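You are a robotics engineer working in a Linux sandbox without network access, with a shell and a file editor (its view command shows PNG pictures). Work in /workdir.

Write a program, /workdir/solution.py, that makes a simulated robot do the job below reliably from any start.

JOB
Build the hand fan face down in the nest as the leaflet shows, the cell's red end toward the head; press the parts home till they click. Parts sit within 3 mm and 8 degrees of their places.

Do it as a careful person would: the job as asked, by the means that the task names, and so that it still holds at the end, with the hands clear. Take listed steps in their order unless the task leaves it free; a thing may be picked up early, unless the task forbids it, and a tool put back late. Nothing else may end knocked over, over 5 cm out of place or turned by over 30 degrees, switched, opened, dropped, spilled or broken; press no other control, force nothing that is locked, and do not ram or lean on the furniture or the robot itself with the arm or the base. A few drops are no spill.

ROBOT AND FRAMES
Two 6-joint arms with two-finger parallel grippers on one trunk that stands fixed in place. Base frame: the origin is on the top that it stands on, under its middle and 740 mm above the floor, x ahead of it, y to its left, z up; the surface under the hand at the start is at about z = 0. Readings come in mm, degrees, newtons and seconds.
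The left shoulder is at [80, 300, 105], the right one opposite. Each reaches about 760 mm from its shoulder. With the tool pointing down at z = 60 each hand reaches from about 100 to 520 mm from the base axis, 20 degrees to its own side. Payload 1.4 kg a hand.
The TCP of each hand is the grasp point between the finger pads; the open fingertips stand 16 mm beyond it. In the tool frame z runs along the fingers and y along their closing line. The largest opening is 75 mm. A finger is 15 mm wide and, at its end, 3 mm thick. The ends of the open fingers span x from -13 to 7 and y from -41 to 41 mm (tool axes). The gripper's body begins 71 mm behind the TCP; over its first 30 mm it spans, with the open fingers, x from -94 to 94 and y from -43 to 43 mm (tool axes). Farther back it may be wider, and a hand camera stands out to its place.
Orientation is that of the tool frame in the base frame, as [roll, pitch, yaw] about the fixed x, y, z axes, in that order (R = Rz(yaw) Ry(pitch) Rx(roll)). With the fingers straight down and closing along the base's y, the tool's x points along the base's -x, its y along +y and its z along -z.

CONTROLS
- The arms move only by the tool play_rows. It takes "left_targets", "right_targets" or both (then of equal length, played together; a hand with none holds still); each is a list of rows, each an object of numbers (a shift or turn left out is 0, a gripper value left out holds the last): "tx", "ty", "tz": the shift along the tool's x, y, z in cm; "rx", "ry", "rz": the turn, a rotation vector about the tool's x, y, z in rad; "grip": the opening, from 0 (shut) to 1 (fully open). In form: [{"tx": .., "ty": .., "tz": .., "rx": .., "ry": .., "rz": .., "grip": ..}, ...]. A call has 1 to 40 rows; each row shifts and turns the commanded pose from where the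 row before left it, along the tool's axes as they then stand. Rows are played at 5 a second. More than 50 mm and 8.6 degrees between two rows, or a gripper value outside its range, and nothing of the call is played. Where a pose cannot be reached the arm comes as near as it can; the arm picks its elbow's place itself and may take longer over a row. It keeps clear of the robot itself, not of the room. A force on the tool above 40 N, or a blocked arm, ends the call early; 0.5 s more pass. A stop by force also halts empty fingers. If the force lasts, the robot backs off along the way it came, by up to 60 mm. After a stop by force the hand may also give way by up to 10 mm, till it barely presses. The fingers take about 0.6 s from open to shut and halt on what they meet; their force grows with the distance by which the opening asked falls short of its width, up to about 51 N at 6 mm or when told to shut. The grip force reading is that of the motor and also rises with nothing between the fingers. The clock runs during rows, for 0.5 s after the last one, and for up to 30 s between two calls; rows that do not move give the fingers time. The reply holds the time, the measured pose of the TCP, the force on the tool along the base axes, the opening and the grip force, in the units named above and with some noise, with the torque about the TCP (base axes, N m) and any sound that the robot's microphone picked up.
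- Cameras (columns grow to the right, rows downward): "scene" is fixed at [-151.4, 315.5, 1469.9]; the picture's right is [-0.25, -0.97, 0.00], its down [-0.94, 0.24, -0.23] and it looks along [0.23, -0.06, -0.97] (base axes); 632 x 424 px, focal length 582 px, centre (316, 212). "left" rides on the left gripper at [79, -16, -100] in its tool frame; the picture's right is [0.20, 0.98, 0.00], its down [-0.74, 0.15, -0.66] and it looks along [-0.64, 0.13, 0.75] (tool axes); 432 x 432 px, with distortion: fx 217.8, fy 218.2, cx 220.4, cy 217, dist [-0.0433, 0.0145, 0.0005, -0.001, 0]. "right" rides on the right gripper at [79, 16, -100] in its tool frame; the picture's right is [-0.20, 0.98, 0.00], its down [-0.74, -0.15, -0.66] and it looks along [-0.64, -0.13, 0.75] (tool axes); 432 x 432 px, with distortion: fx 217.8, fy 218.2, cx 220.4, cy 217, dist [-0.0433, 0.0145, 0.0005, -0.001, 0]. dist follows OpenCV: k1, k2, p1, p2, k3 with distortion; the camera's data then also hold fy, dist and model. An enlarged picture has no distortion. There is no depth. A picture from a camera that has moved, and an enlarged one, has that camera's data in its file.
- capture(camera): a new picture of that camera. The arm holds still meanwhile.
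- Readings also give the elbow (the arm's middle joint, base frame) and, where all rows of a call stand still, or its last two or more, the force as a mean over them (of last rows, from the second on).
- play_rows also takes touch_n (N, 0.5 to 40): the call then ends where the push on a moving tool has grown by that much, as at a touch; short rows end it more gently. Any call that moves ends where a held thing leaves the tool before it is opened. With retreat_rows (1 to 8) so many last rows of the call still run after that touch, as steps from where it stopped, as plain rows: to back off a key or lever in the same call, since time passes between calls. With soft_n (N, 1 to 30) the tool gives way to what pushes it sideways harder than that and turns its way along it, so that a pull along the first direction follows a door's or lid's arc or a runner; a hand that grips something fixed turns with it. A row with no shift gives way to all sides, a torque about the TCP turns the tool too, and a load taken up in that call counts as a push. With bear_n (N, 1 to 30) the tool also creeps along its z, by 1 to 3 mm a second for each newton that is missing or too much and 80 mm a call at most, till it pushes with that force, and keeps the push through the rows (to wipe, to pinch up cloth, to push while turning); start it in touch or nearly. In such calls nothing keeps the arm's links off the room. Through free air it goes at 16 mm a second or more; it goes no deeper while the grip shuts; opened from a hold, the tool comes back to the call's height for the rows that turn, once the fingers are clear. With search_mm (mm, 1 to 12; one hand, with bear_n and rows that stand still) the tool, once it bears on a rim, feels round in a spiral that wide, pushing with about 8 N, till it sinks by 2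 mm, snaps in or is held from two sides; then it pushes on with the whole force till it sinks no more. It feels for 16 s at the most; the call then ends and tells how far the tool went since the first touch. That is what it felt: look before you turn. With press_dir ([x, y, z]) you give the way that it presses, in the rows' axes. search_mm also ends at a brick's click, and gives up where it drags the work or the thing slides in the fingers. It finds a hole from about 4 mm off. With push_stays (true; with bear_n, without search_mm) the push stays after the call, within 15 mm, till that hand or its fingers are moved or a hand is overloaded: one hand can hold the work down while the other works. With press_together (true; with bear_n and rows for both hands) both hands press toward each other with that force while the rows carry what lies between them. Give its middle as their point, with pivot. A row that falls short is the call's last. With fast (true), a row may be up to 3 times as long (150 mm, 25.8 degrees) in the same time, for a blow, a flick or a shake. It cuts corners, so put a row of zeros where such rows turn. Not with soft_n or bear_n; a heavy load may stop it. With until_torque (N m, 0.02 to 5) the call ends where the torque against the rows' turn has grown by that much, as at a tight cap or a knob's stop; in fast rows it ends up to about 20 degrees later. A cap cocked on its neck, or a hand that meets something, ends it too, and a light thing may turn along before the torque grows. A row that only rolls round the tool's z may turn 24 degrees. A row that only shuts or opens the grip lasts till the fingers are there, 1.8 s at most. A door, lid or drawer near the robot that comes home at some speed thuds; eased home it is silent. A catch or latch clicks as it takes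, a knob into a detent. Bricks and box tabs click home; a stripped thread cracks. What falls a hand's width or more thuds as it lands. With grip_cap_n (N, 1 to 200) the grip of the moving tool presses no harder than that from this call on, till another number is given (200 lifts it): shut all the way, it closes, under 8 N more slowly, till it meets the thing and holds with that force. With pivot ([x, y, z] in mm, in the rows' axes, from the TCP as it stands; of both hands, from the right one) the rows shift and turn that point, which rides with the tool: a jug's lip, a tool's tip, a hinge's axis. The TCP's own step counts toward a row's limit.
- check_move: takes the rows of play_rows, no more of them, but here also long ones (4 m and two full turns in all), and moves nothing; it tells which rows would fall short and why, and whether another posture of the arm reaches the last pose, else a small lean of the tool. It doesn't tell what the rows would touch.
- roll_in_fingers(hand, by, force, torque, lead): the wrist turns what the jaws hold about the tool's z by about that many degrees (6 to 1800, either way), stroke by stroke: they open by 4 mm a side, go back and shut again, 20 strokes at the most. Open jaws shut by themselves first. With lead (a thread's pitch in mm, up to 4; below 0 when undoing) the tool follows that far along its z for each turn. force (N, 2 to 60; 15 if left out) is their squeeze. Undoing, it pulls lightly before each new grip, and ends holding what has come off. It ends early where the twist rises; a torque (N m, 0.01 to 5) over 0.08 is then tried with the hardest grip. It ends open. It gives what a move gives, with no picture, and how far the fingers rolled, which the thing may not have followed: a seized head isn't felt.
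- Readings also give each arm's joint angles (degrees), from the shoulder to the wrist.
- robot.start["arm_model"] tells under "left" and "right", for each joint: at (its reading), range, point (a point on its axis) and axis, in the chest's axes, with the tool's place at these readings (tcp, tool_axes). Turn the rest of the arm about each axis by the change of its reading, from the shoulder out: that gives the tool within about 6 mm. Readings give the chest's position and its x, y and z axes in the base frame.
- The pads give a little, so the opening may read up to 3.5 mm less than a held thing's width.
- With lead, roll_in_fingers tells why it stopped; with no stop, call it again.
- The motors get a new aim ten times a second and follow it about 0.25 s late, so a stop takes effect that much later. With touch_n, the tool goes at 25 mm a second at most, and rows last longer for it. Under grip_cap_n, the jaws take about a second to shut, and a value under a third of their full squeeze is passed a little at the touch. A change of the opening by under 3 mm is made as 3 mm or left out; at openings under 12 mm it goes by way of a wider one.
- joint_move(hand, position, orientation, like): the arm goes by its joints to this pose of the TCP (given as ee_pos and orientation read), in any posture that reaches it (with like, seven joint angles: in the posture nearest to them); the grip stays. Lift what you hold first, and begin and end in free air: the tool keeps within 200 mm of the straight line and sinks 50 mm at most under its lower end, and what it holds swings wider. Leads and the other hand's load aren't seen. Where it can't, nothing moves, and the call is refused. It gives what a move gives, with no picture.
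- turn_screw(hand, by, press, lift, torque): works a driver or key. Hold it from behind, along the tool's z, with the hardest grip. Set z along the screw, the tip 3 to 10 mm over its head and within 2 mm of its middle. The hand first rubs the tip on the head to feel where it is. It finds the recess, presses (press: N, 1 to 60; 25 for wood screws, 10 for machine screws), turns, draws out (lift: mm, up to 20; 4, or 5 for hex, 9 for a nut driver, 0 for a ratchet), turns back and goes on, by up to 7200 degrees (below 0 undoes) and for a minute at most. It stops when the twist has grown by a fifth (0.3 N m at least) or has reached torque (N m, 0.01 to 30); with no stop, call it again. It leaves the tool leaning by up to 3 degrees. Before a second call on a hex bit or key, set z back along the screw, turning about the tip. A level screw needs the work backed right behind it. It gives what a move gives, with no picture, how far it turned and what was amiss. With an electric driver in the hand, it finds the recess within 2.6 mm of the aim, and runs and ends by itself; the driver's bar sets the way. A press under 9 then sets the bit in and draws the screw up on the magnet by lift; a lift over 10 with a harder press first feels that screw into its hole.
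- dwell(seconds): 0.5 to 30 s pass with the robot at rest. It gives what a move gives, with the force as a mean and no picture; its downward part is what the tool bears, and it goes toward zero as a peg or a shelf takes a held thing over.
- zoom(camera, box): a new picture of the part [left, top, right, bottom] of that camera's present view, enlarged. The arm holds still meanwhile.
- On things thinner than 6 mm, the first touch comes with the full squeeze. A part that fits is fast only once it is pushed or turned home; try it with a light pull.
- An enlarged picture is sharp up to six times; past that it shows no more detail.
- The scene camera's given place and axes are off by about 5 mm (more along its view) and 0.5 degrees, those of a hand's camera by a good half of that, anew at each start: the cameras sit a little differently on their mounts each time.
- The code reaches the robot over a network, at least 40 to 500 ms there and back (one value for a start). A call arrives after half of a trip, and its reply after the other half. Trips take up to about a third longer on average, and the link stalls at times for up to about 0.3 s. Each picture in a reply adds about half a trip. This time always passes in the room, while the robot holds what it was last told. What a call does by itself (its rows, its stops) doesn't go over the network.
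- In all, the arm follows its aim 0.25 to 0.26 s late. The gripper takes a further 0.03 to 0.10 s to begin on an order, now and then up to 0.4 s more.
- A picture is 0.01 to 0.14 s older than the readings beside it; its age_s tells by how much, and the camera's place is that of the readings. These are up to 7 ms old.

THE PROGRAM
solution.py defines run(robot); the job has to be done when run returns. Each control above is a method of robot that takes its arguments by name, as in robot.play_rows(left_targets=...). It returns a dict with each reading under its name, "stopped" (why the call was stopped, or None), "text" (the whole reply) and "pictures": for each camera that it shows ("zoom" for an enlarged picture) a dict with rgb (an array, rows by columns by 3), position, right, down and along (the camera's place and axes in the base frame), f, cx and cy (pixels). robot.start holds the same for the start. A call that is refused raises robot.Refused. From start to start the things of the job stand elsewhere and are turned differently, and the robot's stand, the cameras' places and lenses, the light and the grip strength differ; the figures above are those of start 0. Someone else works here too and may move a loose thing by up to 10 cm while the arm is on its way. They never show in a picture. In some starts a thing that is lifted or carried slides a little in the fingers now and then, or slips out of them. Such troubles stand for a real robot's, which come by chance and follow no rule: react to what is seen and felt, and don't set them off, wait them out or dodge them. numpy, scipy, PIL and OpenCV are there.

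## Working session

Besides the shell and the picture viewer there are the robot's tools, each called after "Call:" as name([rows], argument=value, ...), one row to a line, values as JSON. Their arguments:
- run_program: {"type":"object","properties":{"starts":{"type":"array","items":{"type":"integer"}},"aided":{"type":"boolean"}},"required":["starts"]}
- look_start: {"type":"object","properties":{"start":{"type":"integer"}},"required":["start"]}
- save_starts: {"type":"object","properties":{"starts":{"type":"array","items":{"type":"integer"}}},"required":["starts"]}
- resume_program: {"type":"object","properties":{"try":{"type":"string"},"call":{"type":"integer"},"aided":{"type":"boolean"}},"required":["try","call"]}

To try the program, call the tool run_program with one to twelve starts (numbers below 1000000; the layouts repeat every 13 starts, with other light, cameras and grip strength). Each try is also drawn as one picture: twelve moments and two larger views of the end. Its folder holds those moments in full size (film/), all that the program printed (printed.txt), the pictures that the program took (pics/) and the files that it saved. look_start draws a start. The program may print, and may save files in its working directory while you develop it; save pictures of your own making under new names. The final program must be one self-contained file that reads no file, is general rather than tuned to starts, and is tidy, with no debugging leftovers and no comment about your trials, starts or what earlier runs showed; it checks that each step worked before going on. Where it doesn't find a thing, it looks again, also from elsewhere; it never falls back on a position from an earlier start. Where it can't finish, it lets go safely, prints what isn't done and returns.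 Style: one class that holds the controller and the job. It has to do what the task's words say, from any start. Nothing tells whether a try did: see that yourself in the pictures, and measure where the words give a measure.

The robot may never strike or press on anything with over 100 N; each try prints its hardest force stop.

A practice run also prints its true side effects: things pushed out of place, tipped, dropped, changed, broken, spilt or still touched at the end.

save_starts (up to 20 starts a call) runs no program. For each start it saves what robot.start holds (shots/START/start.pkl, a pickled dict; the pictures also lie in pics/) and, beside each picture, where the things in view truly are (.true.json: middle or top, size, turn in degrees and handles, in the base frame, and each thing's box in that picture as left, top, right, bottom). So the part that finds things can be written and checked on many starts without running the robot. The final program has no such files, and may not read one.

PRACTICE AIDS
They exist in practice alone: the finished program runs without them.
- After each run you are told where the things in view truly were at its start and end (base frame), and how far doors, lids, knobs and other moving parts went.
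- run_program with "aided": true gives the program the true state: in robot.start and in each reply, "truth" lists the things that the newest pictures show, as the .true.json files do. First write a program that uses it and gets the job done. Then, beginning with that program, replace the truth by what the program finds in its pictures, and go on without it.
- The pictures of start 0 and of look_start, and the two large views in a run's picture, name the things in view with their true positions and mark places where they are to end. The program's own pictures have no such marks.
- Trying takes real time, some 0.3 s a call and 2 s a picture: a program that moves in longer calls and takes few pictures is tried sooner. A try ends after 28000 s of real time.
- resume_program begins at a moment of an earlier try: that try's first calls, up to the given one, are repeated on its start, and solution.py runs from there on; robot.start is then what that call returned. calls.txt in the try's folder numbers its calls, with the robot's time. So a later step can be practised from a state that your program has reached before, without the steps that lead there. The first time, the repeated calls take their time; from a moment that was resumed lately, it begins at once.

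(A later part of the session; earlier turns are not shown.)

```bash
cd /workdir && cat src/e_job*
```

```text
# ---------------------------------------------------------------- the job


class FanBuilder:
    """Controller of both arms and the job that they do."""

    def __init__(self, robot):
        self.robot = robot
        self.arms = [self.new_arm(side) for side in ("left", "right")]
        self.parts = new_parts()
        self.things = {part.name: part for part in [new_part("pallet", pallet(), 180), *self.parts]}
        self.places = {}
        self.built = {"nest": np.eye(4)}
        self.mast, self.assembly, self.nest, self.nest_sights = mast(), nest(), None, []
        self.mat, self.paper = (np.zeros(mat_points().shape[:2], kind) for kind in (bool, int))
        self.clicks = 0
        self.failed, self.doubts = [], []
        self.random = np.random.default_rng(0)
        self.remap()

    def new_arm(self, side):
        start = self.robot.start
        base = np.add(start["arm_model"][side]["point"][0], start["chest position"])[:2]
        arm = SimpleNamespace(side=side, base=base, outward=np.sign(base[1]), lens=start["pictures"][side], load=None,
                              lead=np.zeros(6), play=np.zeros(6), errors=np.zeros(6), calibrated=False)
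        arm.given = arm.build = SimpleNamespace(stand=pose([*base, 0]), flange=np.eye(4))
        arm.rest = joint_angles(arm.given, self.post(arm, 75 * arm.outward, 200, 130))
        self.read(arm, start)
        arm.given_mount = arm.mount = inv(tool_pose(arm.given, arm.q)) @ camera_pose(arm.lens)
        return arm

    # ------------------------------------------------------------ moving

    def read(self, arm, reply):
        T = pose(reply[arm.side + "_ee_pos"], rot("xyz", reply[arm.side + "_orientation"]))
        arm.q, arm.width = joint_angles(arm.given, T), reply[arm.side + "_grip_width"]
        arm.force = np.array(reply[arm.side + "_wrist_force"])

    def joints(self, arm):
        """True joint angles."""
        return arm.q + arm.play + arm.errors

    def hand(self, arm):
        """True pose of the tool."""
        return tool_pose(arm.build, self.joints(arm))

    def play(self, arm, rows, **options):
        reply = self.robot.play_rows(**{arm.side + "_targets": rows}, **options)
        self.read(arm, reply)
        self.heard(reply) #D
        self.listen(reply)
        if arm.load and (arm.width < arm.load.width / 2 or "left the tool" in reply["text"]):
            part, T = arm.load.part, self.hand(arm) @ arm.load.pose
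            arm.lead = np.zeros(6)
            self.forget(part, apply(T, part.middle), T)
            self.let_go(arm, arm.width + 8, 25)
            raise RuntimeError("the %s slipped out of the fingers" % part.name)
        return reply

    def listen(self, reply):
        """Counts the catches that take and those that let go again."""
        for line in reply["text"].splitlines():
            if line.startswith("heard"):
                self.clicks += line.count("snap") + line.count("click") - line.count("pop")

    def command(self, arm, aims, still=0):
        """Plays joint aims (as the motors read them) as rows. The present aim lies arm.lead ahead of the reading."""
        poses = [tool_pose(arm.given, arm.q + arm.lead)]
        for q in aims:
            poses += straight(poses[-1], tool_pose(arm.given, q), 45, 8.3)
        steps = [np.r_[D[:3, 3] / 10, rotvec(D)].tolist() for A, B in zip(poses, poses[1:]) for D in [inv(A) @ B]]
        rows = [dict(zip(("tx", "ty", "tz", "rx", "ry", "rz"), step)) for step in steps] + [{}] * still
        for first in range(0, len(rows), 40):
            reply = self.play(arm, rows[first:first + 40])
            if reply["stopped"] or "out of reach" in reply["text"]:
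                arm.lead = np.zeros(6)
                return False
        arm.lead = aims[-1] - arm.q
        return True

    def follow(self, arm, path):
        """Moves through true joint angles in free air, each joint led by as much as its friction holds it back."""
        aims, lead, before = [], np.zeros(6), self.joints(arm)
        for q in path:
            step, before = q - before, q
            lead = np.clip(lead + step * 8, -FRICTION, FRICTION)
            arm.play = np.where(np.abs(step) > 0.02, -BACKLASH * np.sign(step), arm.play)
            aims.append(q - arm.errors - arm.play + lead)
        done = self.command(arm, aims, still=1)
        arm.lead = lead * done
        return done

    def slide(self, arm, T, step=15):
        return self.follow(arm, [joint_angles(arm.build, P) for P in straight(self.hand(arm), T, step)])

    def settle(self, arm, T, point=(0, 0, TIP), within=(0.6, 0.3, 0.3, 0.5), tries=8):
        """Brings a point of the tool to where it is at T, using only the joints that move it most finely.

        within: how far off it may stay (mm) for the shoulder and two wrist joints, and (degrees) for the roll."""
        fine = [1, 3, 4, 5]
        for _ in range(tries):
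            q, hand = self.joints(arm), self.hand(arm)
            J = jacobian(arm.build, q, apply(hand, point))[:, fine]
            roll = np.degrees(rotvec(inv(hand) @ T)[2])
            roll *= abs(roll) > within[3]
            step = np.linalg.solve(J[:, :3], apply(T, point) - apply(hand, point) - roll * J[:, 3])
            step = np.append(step * (np.abs(step) * np.linalg.norm(J[:, :3], axis=0) > within[:3]), roll)
            print("      settle", apply(T, point) - apply(hand, point), step) #D
            if not step.any():
                return True
            aim = np.zeros(6)
            aim[fine] = 0.85 * step
            lead = FRICTION * np.sign(aim)
            self.command(arm, [arm.q + aim + lead], still=1)
            arm.lead = lead
        return False

    def dipped(self, arm, q, depth):
        """Joint angles at which the shoulder alone has brought the fingertips lower by the depth."""
        slope = jacobian(arm.build, q, apply(tool_pose(arm.build, q), [0, 0, TIP]))[2, 1]
        return q - np.eye(6)[1] * depth / slope

    def bear(self, arm, T, point, force):
        """Pushes with a force at a point that rides with the tool: the soft joints are aimed beyond the pose T."""
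        q, start = joint_angles(arm.build, T), arm.q + arm.lead
        give = force @ jacobian(arm.build, q, apply(T, point)) / STIFFNESS
        aim = q - arm.errors - arm.play + give + np.clip(give, -FRICTION, FRICTION)
        return self.command(arm, np.linspace(start, aim, 2 + int(np.abs(aim - start).max() / 1.2))[1:], still=2)

    def relax(self, arm):
        """Takes the push off, leaving the tool where it is."""
        self.command(arm, np.linspace(arm.q + arm.lead, arm.q, 4)[1:], still=1)

    def grip(self, arm, width, force=200):
        q = arm.q
        self.play(arm, [{"grip": float(np.clip(width / 75, 0, 1))}], grip_cap_n=force)
        arm.lead = arm.lead + q - arm.q

    # ------------------------------------------------------------ keeping clear

    def remap(self, without=(), also=()):
        """Maps the heights of all that is known."""
        heights = np.float32(behind_mat(self.mat, self.paper, 415))
        paint_heights(heights, self.mast, np.eye(4))
        self.no_mat = cv2.dilate(np.uint8(heights > 0), round_kernel(6))
        foot = solid([box(-36, 36, -100, 100, 0, 20), disc(36, 0, 70)])
        for shape, T in [*[(foot, pose([*arm.base, 0])) for arm in self.arms], *self.standing(without), *also]:
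            paint_heights(heights, shape, T)
        self.maps = widened(heights)

    def standing(self, without=()):
        """Shapes and poses of the assembly and the loose things."""
        loose = [(self.things[name].shape, T) for name, T in self.places.items() if name not in without]
        return loose + [(self.assembly, self.nest)] * (self.nest is not None and "nest" not in without)

    def finger_room(self, T, width, margin):
        points = FINGER_POINTS + [0, width / 2, 0]
        return headroom(self.maps[margin], apply(T, np.vstack([points, points * [1, -1, 1]])))

    def body_room(self, arm, q, T, width, margin):
        """Room above the mapped things and beside the other arm, which is parked."""
        points = arm_points(arm.build, q, T, width)
        other = next(other for other in self.arms if other is not arm)
        beside = room_from_arm(other, other.rest, np.vstack([points, apply(T, [0, 0, TIP])])).min()
        return min(headroom(self.maps[margin], points), beside - margin / 2)

    def airy(self, arm, q, margin):
        """Whether the arm and what it holds are clear of everything by the margin."""
        T, gap = tool_pose(arm.build, q), min(margin, 10)
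        if room_in_joints(q) < 1 or room_from_self(arm, q, T, arm.width) < 2 + gap / 2:
            return False
        if min(self.body_room(arm, q, T, arm.width, margin), self.finger_room(T, arm.width, margin)) < gap:
            return False
        return arm.load is None or headroom(self.maps[margin], apply(T @ arm.load.pose, arm.load.part.shape.V)) > gap

    def eased(self, arm, T):
        """Joint angles for a pose on the way; where the wrist cannot bend enough, the tool leans outward."""
        return np.minimum(joint_angles(arm.build, T), [np.inf, np.inf, np.inf, 84, np.inf, np.inf])

    def swing(self, arm, a, b):
        """Joint angles from a (left out) to b, the tool keeping to an even slope."""
        heights = [tool_pose(arm.build, q)[2, 3] for q in (a, b)]
        for n in range(int(np.abs(b - a).max() / 9) + 1, 200):
            poses = [tool_pose(arm.build, a + (b - a) * k / n) for k in range(n + 1)]
            for T, z in zip(poses, np.linspace(*heights, n + 1)):
                T[2, 3] = z
            steps = np.array([offset(A, B) for A, B in zip(poses, poses[1:])])
            if np.linalg.norm(steps[:, :3], axis=1).max() < 32 and np.linalg.norm(steps[:, 3:], axis=1).max() < 0.12:
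                return [self.eased(arm, T) for T in poses[1:]]

    def clear_swing(self, arm, a, b, margin):
        return all(self.airy(arm, q, margin) for q in self.swing(arm, a, b)[::-1])

    def rise(self, arm, *poses):
        """Joint angles along straight lines through the poses, the first left out."""
        return [self.eased(arm, T) for A, B in zip(poses, poses[1:]) for T in straight(A, B, 20)]

    def way_out(self, arm, T, height, margin):
        """Joint angles from a pose out into free air: up to the height at least, and if need be toward open space."""
        roll = np.clip(joint_angles(arm.build, T)[5], -100, 100)
        haven = self.post(arm, self.bearing(arm, T[:3, 3]), 240, 130) @ spin("z", roll)
        for share in (0, 0.1, 0.2, 0.4, 0.7, 1):
            for z in np.arange(max(height, T[2, 3] + 15 * (share > 0)), 220, 12):
                above = raised(T, z - T[2, 3])
                out = nudged(above, share * offset(above, haven))
                if self.airy(arm, self.eased(arm, out), margin):
                    return self.rise(arm, T, above, out)
        return None

    def detour(self, arm, a, b, margin):
        """Stops on a free way between two postures, found among chance postures ever further from the direct one."""
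        trees = [[[a]], [[b]]]
        for n in range(500):
            stray = min(1, 0.15 + n / 200) * self.random.uniform(-1, 1, 6) * [220, 220, 100, 0.3, 0.5, 0.8]
            q = self.eased(arm, nudged(tool_pose(arm.build, a + (b - a) * self.random.random()), stray))
            if not self.airy(arm, q, margin):
                continue
            links = []
            for tree in trees:
                nearest = sorted(tree[1:], key=lambda stops: np.abs(stops[-1] - q).sum())[:2]
                for stops in tree[:1] + nearest:
                    if self.clear_swing(arm, stops[-1], q, margin):
                        tree.append(stops + [q])
                        links.append(tree[-1])
                        break
            if len(links) == 2:
                return links[0] + links[1][-2::-1]
        return None

    def route(self, arm, goal, margin):
        """A free way to the goal: up, across and down, or else round about.

        A load is carried low. An empty hand stays above any loose part, wherever that may lie by now."""
        start, last = self.hand(arm), [joint_angles(arm.build, goal)]
        least = 80 * (np.linalg.norm(offset(start, goal)[:2]) > 40 and not arm.load)
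        for height in np.arange(max(least, min(start[2, 3], goal[2, 3])), max(140, start[2, 3], goal[2, 3]) + 13, 12):
            A, B = (raised(T, max(0, height - T[2, 3])) for T in (start, goal))
            a, b = self.eased(arm, A), self.eased(arm, B)
            if self.airy(arm, a, margin) and self.clear_swing(arm, a, b, margin):
                return self.rise(arm, start, A) + self.swing(arm, a, b) + self.rise(arm, B, goal)[:-1] + last
        up, down = (self.way_out(arm, T, least, margin) for T in (start, goal))
        stops = up and down and self.detour(arm, up[-1], down[-1], margin)
        return stops and up + [q for a, b in zip(stops, stops[1:]) for q in self.swing(arm, a, b)] + down[::-1] + last

    def post(self, arm, bearing, radius, height, lean=0):
        """The tool pointing down, or leaning outward, square to the arm."""
        return pose([*arm.base, height]) @ spin("z", bearing) @ pose([radius, 0, 0]) @ DOWN @ spin("y", -lean)

    def bearing(self, arm, point):
        return np.degrees(np.arctan2(*(point[:2] - arm.base)[::-1]))

    def reach(self, arm, goal):
        """Takes the tool to the goal if there is a free way, and tells whether there was."""
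        for other in self.arms:
            if other is not arm and not other.parked:
                self.park(other)
        path = self.route(arm, goal, 12) or self.route(arm, goal, 3) or self.route(arm, goal, 0)
        if path is None:
            print("NO WAY", arm.side, goal.round(4).tolist()) #D
            self.checkpoint("noway") #D
            return False
        path = [q for q, before in zip(path, [self.joints(arm)] + path) if np.abs(q - before).max() > 1e-3]
        arm.parked = False
        if path and not self.follow(arm, path):
            raise RuntimeError("the %s arm was stopped on its way" % arm.side)
        return True

    def travel(self, arm, goal):
        if not self.reach(arm, goal):
            raise RuntimeError("no free way for the %s arm" % arm.side)

    def park(self, arm):
        self.travel(arm, tool_pose(arm.build, arm.rest))
        arm.parked = True

    # ------------------------------------------------------------ looking

    def zoom(self, camera, centre, half):
        reply = self.robot.zoom(camera=camera, box=[int(v) for v in (*centre - half, *centre + half)])
        self.heard(reply, True) #D
        self.listen(reply)
        return reply["pictures"]["zoom"]

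    def look(self, arm, point=None, radius=None):
        """An enlarged picture of a ball round the point, or the whole view."""
        lens = arm.lens
        size = lens["rgb"].shape[0]
        centre, half = np.full(2, size / 2), size / 2
        if point is not None:
            X = apply(inv(self.hand(arm) @ arm.mount), point)
            ray = X[:2] / max(X[2], 1)
            half = int(np.clip(lens["f"] * radius / max(X[2], 1) * np.sqrt(1 + ray @ ray), size / 12, size / 2))
            centre = np.clip(ray * lens["f"] + [lens["cx"], lens["cy"]], half, size - half).astype(int)
        picture = self.zoom(arm.side, centre, half)
        q = joint_angles(arm.given, camera_pose(picture) @ inv(arm.given_mount))
        arm.lead, arm.q = arm.lead + arm.q - q, q
        view = as_view(picture, self.hand(arm) @ arm.mount)
        view.screens = [(gripper(arm.width, 1.0), self.hand(arm))]
        return view

    def overhead(self, point=None, radius=None):
        """The scene camera's picture of the surroundings of a point, or its whole view."""
        lens = self.robot.start["pictures"]["scene"]
        size = np.array(lens["rgb"].shape[1::-1])
        centre = half = size / 2
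        if point is not None:
            view = as_view(lens, camera_pose(lens))
            half = size * np.clip(radius * pixels_per_mm(view, point) / size[1], 1 / 12, 1 / 2)
            centre = np.clip(project(view, point), half, size - half)
        picture = self.zoom("scene", centre, half)
        return as_view(picture, camera_pose(picture))

    def note_mat(self, view, reach):
        """Marks where the view shows bare mat, and votes on whether the rest is paper or cardboard."""
        points = mat_points()
        uv = project(view, points).clip(-9, 9999)
        shown = (np.linalg.norm(points - view.T[:3, 3], axis=-1) < reach) & inside(view, uv)
        shown &= sample(np.float32(cv2.dilate(screened(view), round_kernel(8))), uv) == 0
        bare = sample(np.float32(green(view, 0.11)), uv) > 0.9
        r, _, b = sample(view.smooth, uv).transpose(2, 0, 1)
        self.mat |= shown & bare
        self.paper += (shown & ~bare) * np.where(r - b > 0.17 * (r + b), -3, r > 110)

    # ------------------------------------------------------------ the nest, and what it tells of the arms

    def spot_nest(self, view, look, step):
        """Searches a wide view for the nest, round points a step apart, and checks the best guesses enlarged."""
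        guesses = []
        for point in grid(range(120, 400, step), range(-400, 401, step), [0]):
            if inside(view, project(view, point)):
                poses = [pose(point) @ spin("z", a) @ pose([0, 60, 0]) for a in range(0, 360, 6)]
                guesses += [fit([(view, self.assembly)], T, [9, 9, 9, 2, 2, 5], 5, count=400)
                            for T in search(view, self.assembly, poses, 0.58 * step, 3, keep=2)]
        for guess in sorted(guesses, key=lambda g: -g.gain)[:3]:
            near = look(apply(guess.T, [0, -60, 10]), 140)
            seen = fit([(near, self.assembly)], guess.T, [9, 9, 12, 2, 2, 5], 5)
            print("nest guess", seen.T[:3, 3], heading(seen.T), seen.met) #D
            if seen.met > 0.45:
                return pose(ground(near, project(near, seen.T[:3, 3])), rot("z", heading(seen.T)))
        return None

    def seek_nest(self):
        """Looks for the nest with the hands' cameras."""
        for bearing in (-30, 0, -60):
            for arm in self.arms:
                self.grip(arm, 0)
                self.travel(arm, self.post(arm, bearing * arm.outward, 250, 200, 15))
                T = self.spot_nest(self.look(arm), lambda point, radius: self.look(arm, point, radius), 65)
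                if T is not None:
                    return T
        raise RuntimeError("the nest is not to be seen")

    def measure_mount(self, arm):
        """Finds how the camera sits on the hand from the outlines of the fingers; tells whether they were clear."""
        sights = []
        for width in (10, 70):
            self.grip(arm, width)
            for y in {0} if width < 20 else {-width / 2, width / 2}:
                view = self.look(arm, apply(self.hand(arm), [0, y, 8]), 20)
                view.T, view.screens = arm.mount, []
                shape = solid(fingers(arm.width, sections=FINGER[:4]))
                shape.sharp[:] = False
                sights.append((view, shape))
        self.grip(arm, 0)
        fits = []
        for shift in sorted(grid(range(-8, 9, 4), range(-8, 9, 4), [0]), key=np.linalg.norm):
            fits += [fit(sights, pose(arm.mount[:3, :3] @ (shift + [0, 0, depth])), [6, 6, 6, 0.25, 0.25, 0.25], 2.5,
                         expected=np.eye(4)) for depth in (-8, 0, 8)]
            best = max(fits, key=lambda f: f.met)
            if best.met > 0.5:
                break
        print("mount", arm.side, offset(np.eye(4), best.T).round(3), best.met) #D
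        if best.met > 0.35:
            arm.mount = inv(best.T) @ arm.mount
        return best.met > 0.35

    def views_of(self, arm, points, lowest, tries):
        """Postures in free air from which the hand's camera has the points in view, not too low in the picture."""
        found = []
        bounds = (-35, 150, 95, -15, -25, -70), (35, 400, 190, 15, 20, 70)
        for aside, radius, height, *turns in self.random.uniform(*bounds, (tries, 6)):
            T = self.post(arm, self.bearing(arm, points.mean(0)) + aside, radius, height) @ spin("xyz", turns)
            X = apply(inv(T @ arm.mount), points)
            rays = X[:, :2] / np.maximum(X[:, 2:], 1)
            if np.abs(rays).max() < 0.9 and rays[:, 1].max() < lowest and X[:, 2].mean() < 420:
                q = joint_angles(arm.build, T)
                found += [q] * bool(room_in_joints(q) > 4 and self.airy(arm, q, 21))
        return found

    def viewpoints(self, arm, count):
        """Postures, as unlike as may be, that show the nest."""
        found = np.array(self.views_of(arm, apply(self.nest, grid([-50, 50], [-165, 45], [10])), 0.45, 2500))
        if len(found) < count:
            raise RuntimeError("the %s hand cannot get a view of the nest" % arm.side)
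        marks = np.c_[found[:, 1:3], found[:, 1:4].sum(1), found[:, 4:]] / [30, 40, 20, 15, 50]
        chosen = [np.argmin(np.linalg.norm(marks - marks.mean(0), axis=1))]
        while len(chosen) < count:
            chosen.append(np.argmax(np.linalg.norm(marks[:, None] - marks[chosen], axis=2).min(1)))
        return found[chosen[:1] + sorted(chosen[1:], key=lambda k: found[k, 5])]

    def calibrate(self, arm):
        """Looks at the nest from several postures to learn the errors of the arm's readings."""
        for q in self.viewpoints(arm, 8):
            if not (self.airy(arm, q, 6) and self.reach(arm, tool_pose(arm.build, q))):
                continue
            arm.calibrated = arm.calibrated or self.measure_mount(arm)
            if not arm.calibrated:
                continue
            known = sum(sight[0] is arm for sight in self.nest_sights)
            view = self.look(arm, apply(self.nest, [0, -60, 10]), 115 if known else 150)
            self.keep(view, "calib") #D
            guesses = search(view, self.assembly, [self.nest @ spin("z", a) for a in (-6, -3, 0, 3, 6)],
                             20 if known else 55, 2)
            seen = best_fit(view, self.assembly, guesses, [20, 20, 20, 4, 4, 4], 5)
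            if seen.met > 0.4:
                spread = 1.5 * seen.spread + spread_of([0.5, 0.5, 0.4, 0.1, 0.1, 0.1])
                weight = np.linalg.cholesky(np.linalg.inv(spread)).T
                self.nest_sights.append((arm, arm.q + arm.play, inv(view.T) @ seen.T, weight))
                self.solve_errors()
        print(arm.side, "errors", arm.errors, "flange", arm.build.flange[:3, 3], "stand", arm.build.stand[:3, 3], "sights", len(self.nest_sights)) #D
        if sum(sight[0] is arm for sight in self.nest_sights) < 3:
            raise RuntimeError("the %s hand's camera does not recognise the nest" % arm.side)
        self.remap()

    def solve_errors(self):
        """Joint errors, builds and the nest's pose that agree best with all sights of the nest."""
        arms = [arm for arm in self.arms if arm.calibrated]
        sigma = np.r_[0.7, 0.7, 1, 2, 2, 2, 0.7, 0.4, 1.2, np.radians([0.25] * 3), 2, 2, 3, 0.7, 0.7]

        def adopt(x):
            self.nest = pose([x[0], x[1], 0], rot("z", x[2]))
            for arm, values in zip(arms, x[3:].reshape(len(arms), -1) * sigma):
                arm.errors = values[:6]
                arm.build = SimpleNamespace(stand=arm.given.stand @ pose(values[12:15], rot("xy", values[15:])),
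                                            flange=pose(values[6:9], turn(values[9:12])))

        def misses(x):
            adopt(x)
            return np.concatenate([x[3:]] + [
                weight @ offset(self.nest, tool_pose(arm.build, q + arm.errors) @ arm.mount @ seen)
                for arm, q, seen, weight in self.nest_sights])

        start = np.r_[self.nest[:2, 3], heading(self.nest), np.zeros(len(sigma) * len(arms))]
        adopt(least_squares(misses, start, loss="soft_l1", f_scale=2.5).x)

    def get_ready(self):
        """Draws the hands back from the leaflet, finds the nest and gets to know both arms."""
        for arm in self.arms:
            self.slide(arm, self.post(arm, 0, 185, 130), 30)
            arm.parked = True
        for arm in self.arms:
            self.park(arm)
        view = self.overhead()
        rough = self.spot_nest(view, self.overhead, 200)
        self.note_mat(view, np.inf)
        self.nest = self.seek_nest() if rough is None else rough
        self.remap()
        self.arms.sort(key=lambda arm: np.linalg.norm(arm.base - self.nest[:2, 3]))
        for arm in self.arms:
            self.calibrate(arm)
        self.mat[:], self.paper[:] = False, 0
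        if rough is not None:
            view.T = self.nest @ inv(rough) @ view.T
            self.note_mat(view, np.inf)
        self.remap()
```

```bash
cd /workdir && cat src/h_move* src/z_run*
```

```text
    # ------------------------------------------------------------ taking and setting down

    def sight(self, arm, part, T):
        """The pose of a loose part in a close look, if it still lies about at T."""
        view = self.look(arm, apply(T, part.middle), part.radius + 14)
        self.keep(view, "sight " + part.name) #D
        poses = [pose(T[:3, 3] + [0, 0, h], rot("z", a) @ T[:3, :3]) for a in (-4, 0, 4) for h in (-2, 1, 4)]
        tilt = 0.5 if part.fell is None else 3
        screens = self.fixed() * (part.fell is None)
        seen = self.locate(view, part, poses, 12, (4, 4, 2, tilt, tilt, 4), screens)
        if seen.met < 0.38:
            print("  sight failed", seen.met) #D
            return None
        expected = pose([*seen.T[:2, 3], T[2, 3]], rot("z", heading(seen.T @ inv(T))) @ T[:3, :3])
        free = seen.T[2, 3] - T[2, 3] #D
        seen = fit([(view, part.shape)], seen.T, (4, 4, 1.2, tilt, tilt, 4), 0.4, screens, expected)
        print("  sight", offset(T, seen.T) * [1, 1, 1, 57, 57, 57], seen.met, "r", np.linalg.norm(seen.T[:2, 3] - arm.base), "free z", free) #D
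        return seen.T

    def regard(self, load, view, sigma):
        """Updates the pose of the held part from a picture, allowing for its having slid between the pads."""
        shape, hand = load.part.shape, self.hand(load.arm)
        expected, cell = hand @ load.pose, max(0.5, 1.3 * shape.gleam)
        mirroring = [(gripper(load.arm.width, 1 + 2 * shape.gleam), hand)] * (shape.gleam > 0)
        guesses = [expected] + search(view, shape, [expected], 2 * sigma[0] + 0.5, cell, mirroring, keep=2)
        seen = held = best_fit(view, shape, guesses, spread_of(sigma, hand), 0.6, mirroring, expected, bloom=0.1)
        slid = held #D
        if held.met < 0.65:
            slides = [hand @ pose([0, 0, TIP - 3 + z]) @ spin("y", a) @ pose([0, 0, 3 - TIP]) @ load.pose
                      for z in np.arange(-3, 8, 1.5) for a in range(-42, 43, 6)]
            slid = best_fit(view, shape, search(view, shape, slides, 0.6, cell, mirroring),
                            spread_of((0.6, 0.2, 1, 1, 4, 1.5), hand), 0.8, mirroring, bloom=0.1)
            seen = likelier(held, slid, 0.15)
        before = load.pose #D
        if seen.met > 0.33:
            load.pose = inv(hand) @ seen.T
        print("  in hand", offset(before, load.pose) * [1, 1, 1, 57, 57, 57], held.met, held.gain, slid.met, slid.gain, "SLID" if seen is not held else "") #D

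    def look_at_load(self, load, more):
        return self.look(load.arm, apply(self.hand(load.arm) @ load.pose, load.part.middle), load.part.radius + more)

    def depth_of(self, way, T):
        """How far the fingertips reach below the top of the part at T."""
        return apply(T, way.part.shape.V)[:, 2].max() - apply(T @ way.grasp.pose, [0, 0, TIP])[2] + way.grasp.lean / 9

    def pick(self, way):
        """Goes to a loose part, takes a close look and takes it."""
        arm, part = way.arm, way.part
        self.failed.append(way.start @ way.grasp.pose)
        self.grip(arm, way.grasp.opening)
        self.travel(arm, raised(way.start @ way.grasp.pose, self.depth_of(way, way.start) + 18))
        seen = self.sight(arm, part, way.start)
        if seen is None:
            self.forget(part, way.start[:3, 3])
            raise RuntimeError("the %s is no longer where it was" % part.name)
        self.take(way, seen, 22)
        self.failed.pop()

    def take(self, way, T, lift):
        """Lowers the open fingers round the part at T, grips it and lifts it."""
        arm, part, grasp = way.arm, way.part, way.grasp
        goal = T @ grasp.pose
        above = raised(goal, self.depth_of(way, T) + 3)
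        self.slide(arm, above)
        self.settle(arm, above, within=(2, 0.7, 0.7, 1.5), tries=3)
        self.slide(arm, raised(goal, 1), 6)
        self.settle(arm, goal, within=(0.35, 0.6, 0.6, 2), tries=5)
        before = self.hand(arm)
        there = np.linalg.norm(offset(goal, before)[:3]) < 3
        if there:
            self.grip(arm, 0, grasp.squeeze)
        print("  grip", arm.width, grasp.width, "off", offset(goal, before)[:3], offset(goal, self.hand(arm))[:3]) #D
        if not (there and -5 < arm.width - grasp.width < 2):
            self.let_go(arm, grasp.opening, above[2, 3] - goal[2, 3] + 15)
            self.forget(part, T[:3, 3])
            raise RuntimeError("the fingers missed the " + part.name)
        way.pose, way.width = pose([0, 0, -0.4]) @ inv(before) @ T, arm.width
        way.pose[1, 3] = inv(grasp.pose)[1, 3]
        arm.load, part.fell = way, None
        self.places.pop(part.name, None)
        self.remap()
        self.slide(arm, raised(self.hand(arm), lift), 8)
        view = self.look_at_load(way, 8)
        self.keep(view, "held " + part.name) #D
        self.regard(way, view, (1.5, 0.3, 0.5, 1, 2, 2))

    def let_go(self, arm, width, rise):
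        arm.load = None
        self.grip(arm, width)
        self.slide(arm, raised(self.hand(arm), rise), 8)

    def lay_aside(self, load):
        """Chooses a spot on the mat for a part that was meant for its seat."""
        puts, rest = self.puts(load.part), load.part.rests[0]
        self.remap()
        if not self.choose_spot(load.part, load, rest, rest, puts):
            raise RuntimeError("there is no room to set the %s down" % load.part.name)
        self.failed.append(self.nest @ load.seat @ load.grasp.pose)
        load.seat = None

    def set_down(self, load):
        arm, part = load.arm, load.part
        self.travel(arm, raised(load.low @ inv(load.pose), 18))
        self.regard(load, self.look_at_load(load, 8), (0.15, 0.1, 0.15, 0.3, 0.5, 0.5))
        goal = load.low @ inv(load.pose)
        self.slide(arm, raised(goal, 1.5), 5)
        self.follow(arm, [self.dipped(arm, self.joints(arm), self.hand(arm)[2, 3] - goal[2, 3] + 0.8)])
        self.relax(arm)
        self.places[part.name] = load.rest
        self.let_go(arm, load.grasp.opening + 4, 30)
        self.remap()

    # ------------------------------------------------------------ fitting parts in

    def seat_in(self, view, part, seat, screens):
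        """Poses of the nest and of a seat in it as this picture shows them, whatever is left of the arm's errors."""
        middle = pose(apply(inv(self.nest), ground(view, view.size / 2, 30)))
        shape = joined([(self.assembly, inv(middle))])
        expected = self.nest @ middle
        guesses = [expected] + search(view, shape, [raised(expected, h) for h in (-2, 0, 2)], 5, 0.7, screens, keep=2)
        seen = best_fit(view, shape, guesses, [1.5, 1.5, 1, 0.25, 0.25, 0.4], 1, screens, expected, 2500)
        print("  nest", offset(expected, seen.T) * [1, 1, 1, 57, 57, 57], seen.met) #D
        nest_pose = work = seen.T @ inv(middle)
        if part.host != "nest":
            parts = joined([(self.things[name].shape, inv(middle) @ T)
                            for name, T in self.built.items() if name != "nest"])
            before = seen.T #D
            seen = fit([(view, parts)], seen.T, [0.5, 0.5, 0.2, 0.1, 0.1, 0.7], 0.7, screens, count=2000)
            print("  work", offset(before, seen.T) * [1, 1, 1, 57, 57, 57], seen.met) #D
            work = seen.T @ inv(middle)
        return nest_pose, work @ seat

    def aim(self, load, aside):
        """Pose of the seat, shifted a little along the hand's axes, as one picture shows it with the held part."""
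        arm, part = load.arm, load.part
        view = self.look_at_load(load, 28)
        self.keep(view, "hover " + part.name) #D
        self.regard(load, view, (0.15, 0.1, 0.15, 0.3, 0.5, 0.5))
        nest, seat = self.seat_in(view, part, load.seat, [(part.shape, self.hand(arm) @ load.pose)])
        self.drawn(view, [(self.assembly, nest), (part.shape, self.hand(arm) @ load.pose)], "hover " + part.name) #D
        return pose([*self.hand(arm)[:2, :2] @ aside, 0]) @ seat

    def lower_in(self, load, aside):
        """One try at lowering the held part into its seat; gives the height above the seat that it came to.

        It passes each entry by the shoulder alone, since every joint that starts to move adds a sideways error."""
        arm, part = load.arm, load.part

        def above(height):
            return pose(self.nest[:3, :3] @ [0, shift, height]) @ seat @ inv(load.pose)

        def before(entry):
            return tool_pose(arm.build, self.dipped(arm, joint_angles(arm.build, above(entry - 0.5)), -2.5))

        def gap():
            return (inv(seat) @ self.hand(arm) @ load.pose)[2, 3]
        where = lambda: (inv(pose(seat[:3, 3], self.nest[:3, :3])) @ self.hand(arm) @ load.pose)[:3, 3] #D

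        seat, end = self.aim(load, aside), max(part.short, part.catch - 0.5)
        for entry, shift in part.entries.items():
            if gap() > entry + 6:
                self.slide(arm, before(entry), 5)
                seat = self.aim(load, aside)
            self.settle(arm, before(entry), load.pose[:3, 3], tries=8 if entry == max(part.entries) else 5)
            first = where() #D
            self.follow(arm, [self.dipped(arm, self.joints(arm), gap() - max(entry - 2.5, end))])
            print("  start", first, "dipped", where()) #D
        height = np.inf
        while end + 1.2 < gap() < height - 0.6:
            height = gap()
            self.settle(arm, above(max(end, height - 3)), load.pose[:3, 3], tries=2)
            print("  slid", where()) #D
        print("  lowered", where(), arm.force) #D
        self.second_opinion(load, seat, seat) #D
        height = gap()
        self.relax(arm)
        return height

    def insert(self, load):
        """Brings the held part into its seat, as deep as it goes lightly; tells whether it went in."""
        arm, part = load.arm, load.part
        hover = max(part.entries) + 9
        self.travel(arm, raised(self.nest @ load.seat, hover) @ inv(load.pose))
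        self.checkpoint("over " + part.name) #D
        for n, aside in enumerate([(0, 0), (0, 0), (1.1, 0), (-1.1, 0), (0, 0.8), (0, -0.8)]):
            height = self.lower_in(load, aside)
            if height < part.release + 0.2 * n or self.clicks > self.clicks_due():
                self.let_go(arm, load.grasp.width + 6, self.depth_of(load, np.eye(4)) + 10)
                return True
            self.slide(arm, raised(self.hand(arm), hover - height), 5)
        return False

    def clicks_due(self):
        return sum(part.catch > 0 for part in self.parts if part.name in self.built)

    def inspect(self, arm, part, seat):
        """Poses, as the arm sees them now, of a seat and of the part that should be in it (None if not seen)."""
        view = self.look(arm, apply(self.nest @ seat, part.middle), part.radius + 25)
        nest, seat = self.seat_in(view, part, seat, [(part.shape, self.nest @ seat)])
        screens, cell = [(self.assembly, nest)], max(0.5, 1.3 * part.shape.gleam)
        flat = best_fit(view, part.shape, [raised(seat, height) for height in (0, 2, 4)],
                        [0.4, 0.4, 3, 2, 2, 2], 1, screens, seat, bloom=0.1)
        lean = min(15, 300 / part.radius)
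        poses = [raised(seat, height) @ spin("xy", tilt) for height in (3, 7)
                 for tilt in ((0, 0), (lean, 0), (-lean, 0), (0, lean), (0, -lean))]
        askew = best_fit(view, part.shape, search(view, part.shape, poses, 8, cell, screens),
                         [3, 3, 3, 8, 8, 6], 1, screens, bloom=0.1)
        seen = likelier(flat, askew, 0.11)
        T = seen.T if seen.T[2, 3] > seat[2, 3] else at_height(view, part, seen.T, seat[2, 3])
        self.keep(view, "placed " + part.name, seat=seat, nest=nest) #D
        self.drawn(view, [(self.assembly, nest), (part.shape, seen.T)], "placed " + part.name) #D
        print("  placed", offset(np.eye(4), inv(seat) @ seen.T) * [1, 1, 1, 57, 57, 57], flat.met, flat.gain, askew.met, askew.gain, "ASKEW" if seen is askew else "") #D
        return seat, T if seen.met > 0.27 else None

    def poise(self, arm, part, seat, presses):
        """Brings the fingertips over a part, ready to press it; gives their pose in the seat's frame."""
        self.remap(without=("nest",))
        _, T, hold = max(((*self.best_turn(arm, part, self.nest @ seat, hold, hold.width), hold) for hold in presses),
                         key=lambda o: o[0] - np.linalg.norm(offset(self.hand(arm), o[1] @ o[2].pose)[3:]) / 20)
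        self.remap(also=[(part.shape, raised(self.nest @ seat, 4))])
        self.travel(arm, raised(T @ hold.pose, 28))
        self.grip(arm, hold.width)
        return inv(self.nest @ seat) @ T @ hold.pose

    def push(self, arm, goal, most, slant):
        """Presses with the fingertips, harder and harder till it clicks or the force is at its most."""
        self.slide(arm, raised(goal, 5), 5)
        self.settle(arm, raised(goal, 5), within=(1, 0.5, 0.5, 2))
        self.slide(arm, goal, 3)
        for force in range(4, most + 1, 5):
            borne = self.bear(arm, goal, (0, 0, TIP), self.nest[:3, :3] @ [0, slant, -1] * force)
            if not borne or self.clicks > self.clicks_due():
                break
        print("  push", force, offset(goal, self.hand(arm))[:3], arm.force) #D
        self.relax(arm)
        self.slide(arm, raised(self.hand(arm), 18), 8)

    def centre(self, way, seat):
        """Pinches from all sides, just above the guides, to nudge a part that has stayed on them into the seat."""
        arm, part = way.arm, way.part
        level = raised(seat, max(part.entries) + 0.8 - apply(way.grasp.pose, [0, 0, TIP])[2])
        poses = [level @ S @ way.grasp.pose for S in part.turns]
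        for pair in (poses[::2], poses[1::2]):
            T = max(pair, key=lambda T: room_in_joints(joint_angles(arm.build, T)))
            self.grip(arm, way.grasp.width + 12)
            self.travel(arm, raised(T, 22))
            self.slide(arm, raised(T, 1), 6)
            self.settle(arm, T, within=(0.4, 0.4, 0.4, 2))
            self.grip(arm, way.grasp.width + 0.6, 8)
            self.let_go(arm, way.grasp.width + 6, 22)

    def drive_home(self, way):
        """Checks the part in its seat and presses it till it clicks; gives its pose in the nest, if it is home.

        A part that will not go home is taken out again."""
        arm, part = way.arm, way.part
        for n in range(4):
            press = self.poise(arm, part, way.seat, part.presses[n % len(part.presses)])
            seat, T = self.inspect(arm, part, way.seat)
            clicked = self.clicks > self.clicks_due()
            if T is None:
                break
            miss = offset(np.eye(4), inv(seat) @ T)
            aside, height, tilt = np.linalg.norm(miss[:2]), miss[2], np.degrees(np.linalg.norm(miss[3:5]))
            turned_off = abs(np.degrees(miss[5])) > part.twist and part.period > 15
            down = aside < 1.8 and height < 1.8 and tilt < 5 and not turned_off
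            if clicked or down and not part.catch:
                return way.seat @ spin("z", np.degrees(miss[5]))
            if part.short and aside < 5 and n < 2:
                print("centre") #D
                self.centre(way, seat)
            elif aside > 2.5 or tilt > (4 if n else 8) or turned_off or n == 3:
                self.grip(arm, way.grasp.width + 6)
                self.take(way, T, max(part.entries) + 10)
                return None
            else:
                self.push(arm, seat @ pose(miss[:3]) @ press, (29 if n else 24) if part.catch else 9, part.slant)
            if self.clicks > self.clicks_due():
                return way.seat @ spin("z", np.degrees(miss[5]))
        self.forget(part, apply(seat, part.middle), seat)
        raise RuntimeError("the %s is not in its seat" % part.name)

    def advance(self, part):
        """Takes the part a stage further: to a better spot on the mat, or home."""
        way = next((arm.load for arm in self.arms if arm.load), None)
        if way is None:
            if part.name not in self.places:
                self.seek(part)
            way = self.plan(part)
            print("plan", part.name, way.arm.side, "direct" if way.seat is not None else "relay", round(way.ease, 2), way.grasp.lean) #D
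            if way.start is not None:
                self.pick(way)
        if way.arm.load and way.seat is not None and not self.insert(way):
            self.lay_aside(way)
        if way.seat is None:
            self.set_down(way)
            return
        home = self.drive_home(way)
        if home is not None:
            self.built[part.name] = home
            self.assembly = joined([(self.assembly, np.eye(4)), (part.shape, home)])
            self.clicks, self.failed = self.clicks_due(), []
        self.remap()

    def build_in(self, part):
        trouble = "the %s does not go home" % part.name
        part.searches = 0
        for _ in range(8):
            try:
                self.advance(part)
            except (RuntimeError, self.robot.Refused) as error:
                trouble = error
                print("TROUBLE", error) #D
                self.checkpoint("trouble") #D
                self.remap()
            if part.name in self.built:
                self.checkpoint("built " + part.name) #D
                return
        raise RuntimeError(trouble)

    # ------------------------------------------------------------ the whole job

    def withdraw(self, arm):
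        """Sets down what the hand still holds and takes the hand out of the way."""
        if arm.load:
            if arm.load.seat is not None:
                self.lay_aside(arm.load)
            self.set_down(arm.load)
        if not arm.parked:
            self.park(arm)

    def run(self):
        try:
            self.get_ready()
            self.checkpoint("ready") #D
            self.survey()
            self.checkpoint("surveyed") #D
            for part in self.parts:
                self.build_in(part)
        except (RuntimeError, self.robot.Refused) as error:
            print("Stopped: %s." % error)
        for arm in self.arms:
            try:
                self.withdraw(arm)
            except (RuntimeError, self.robot.Refused) as error:
                print("The %s hand is not clear: %s." % (arm.side, error))
        left = [part.name for part in self.parts if part.name not in self.built]
        print("Not built in: %s." % ", ".join(left) if left else "The fan is built.")


def run(robot):
    FanBuilder(robot).run()
```

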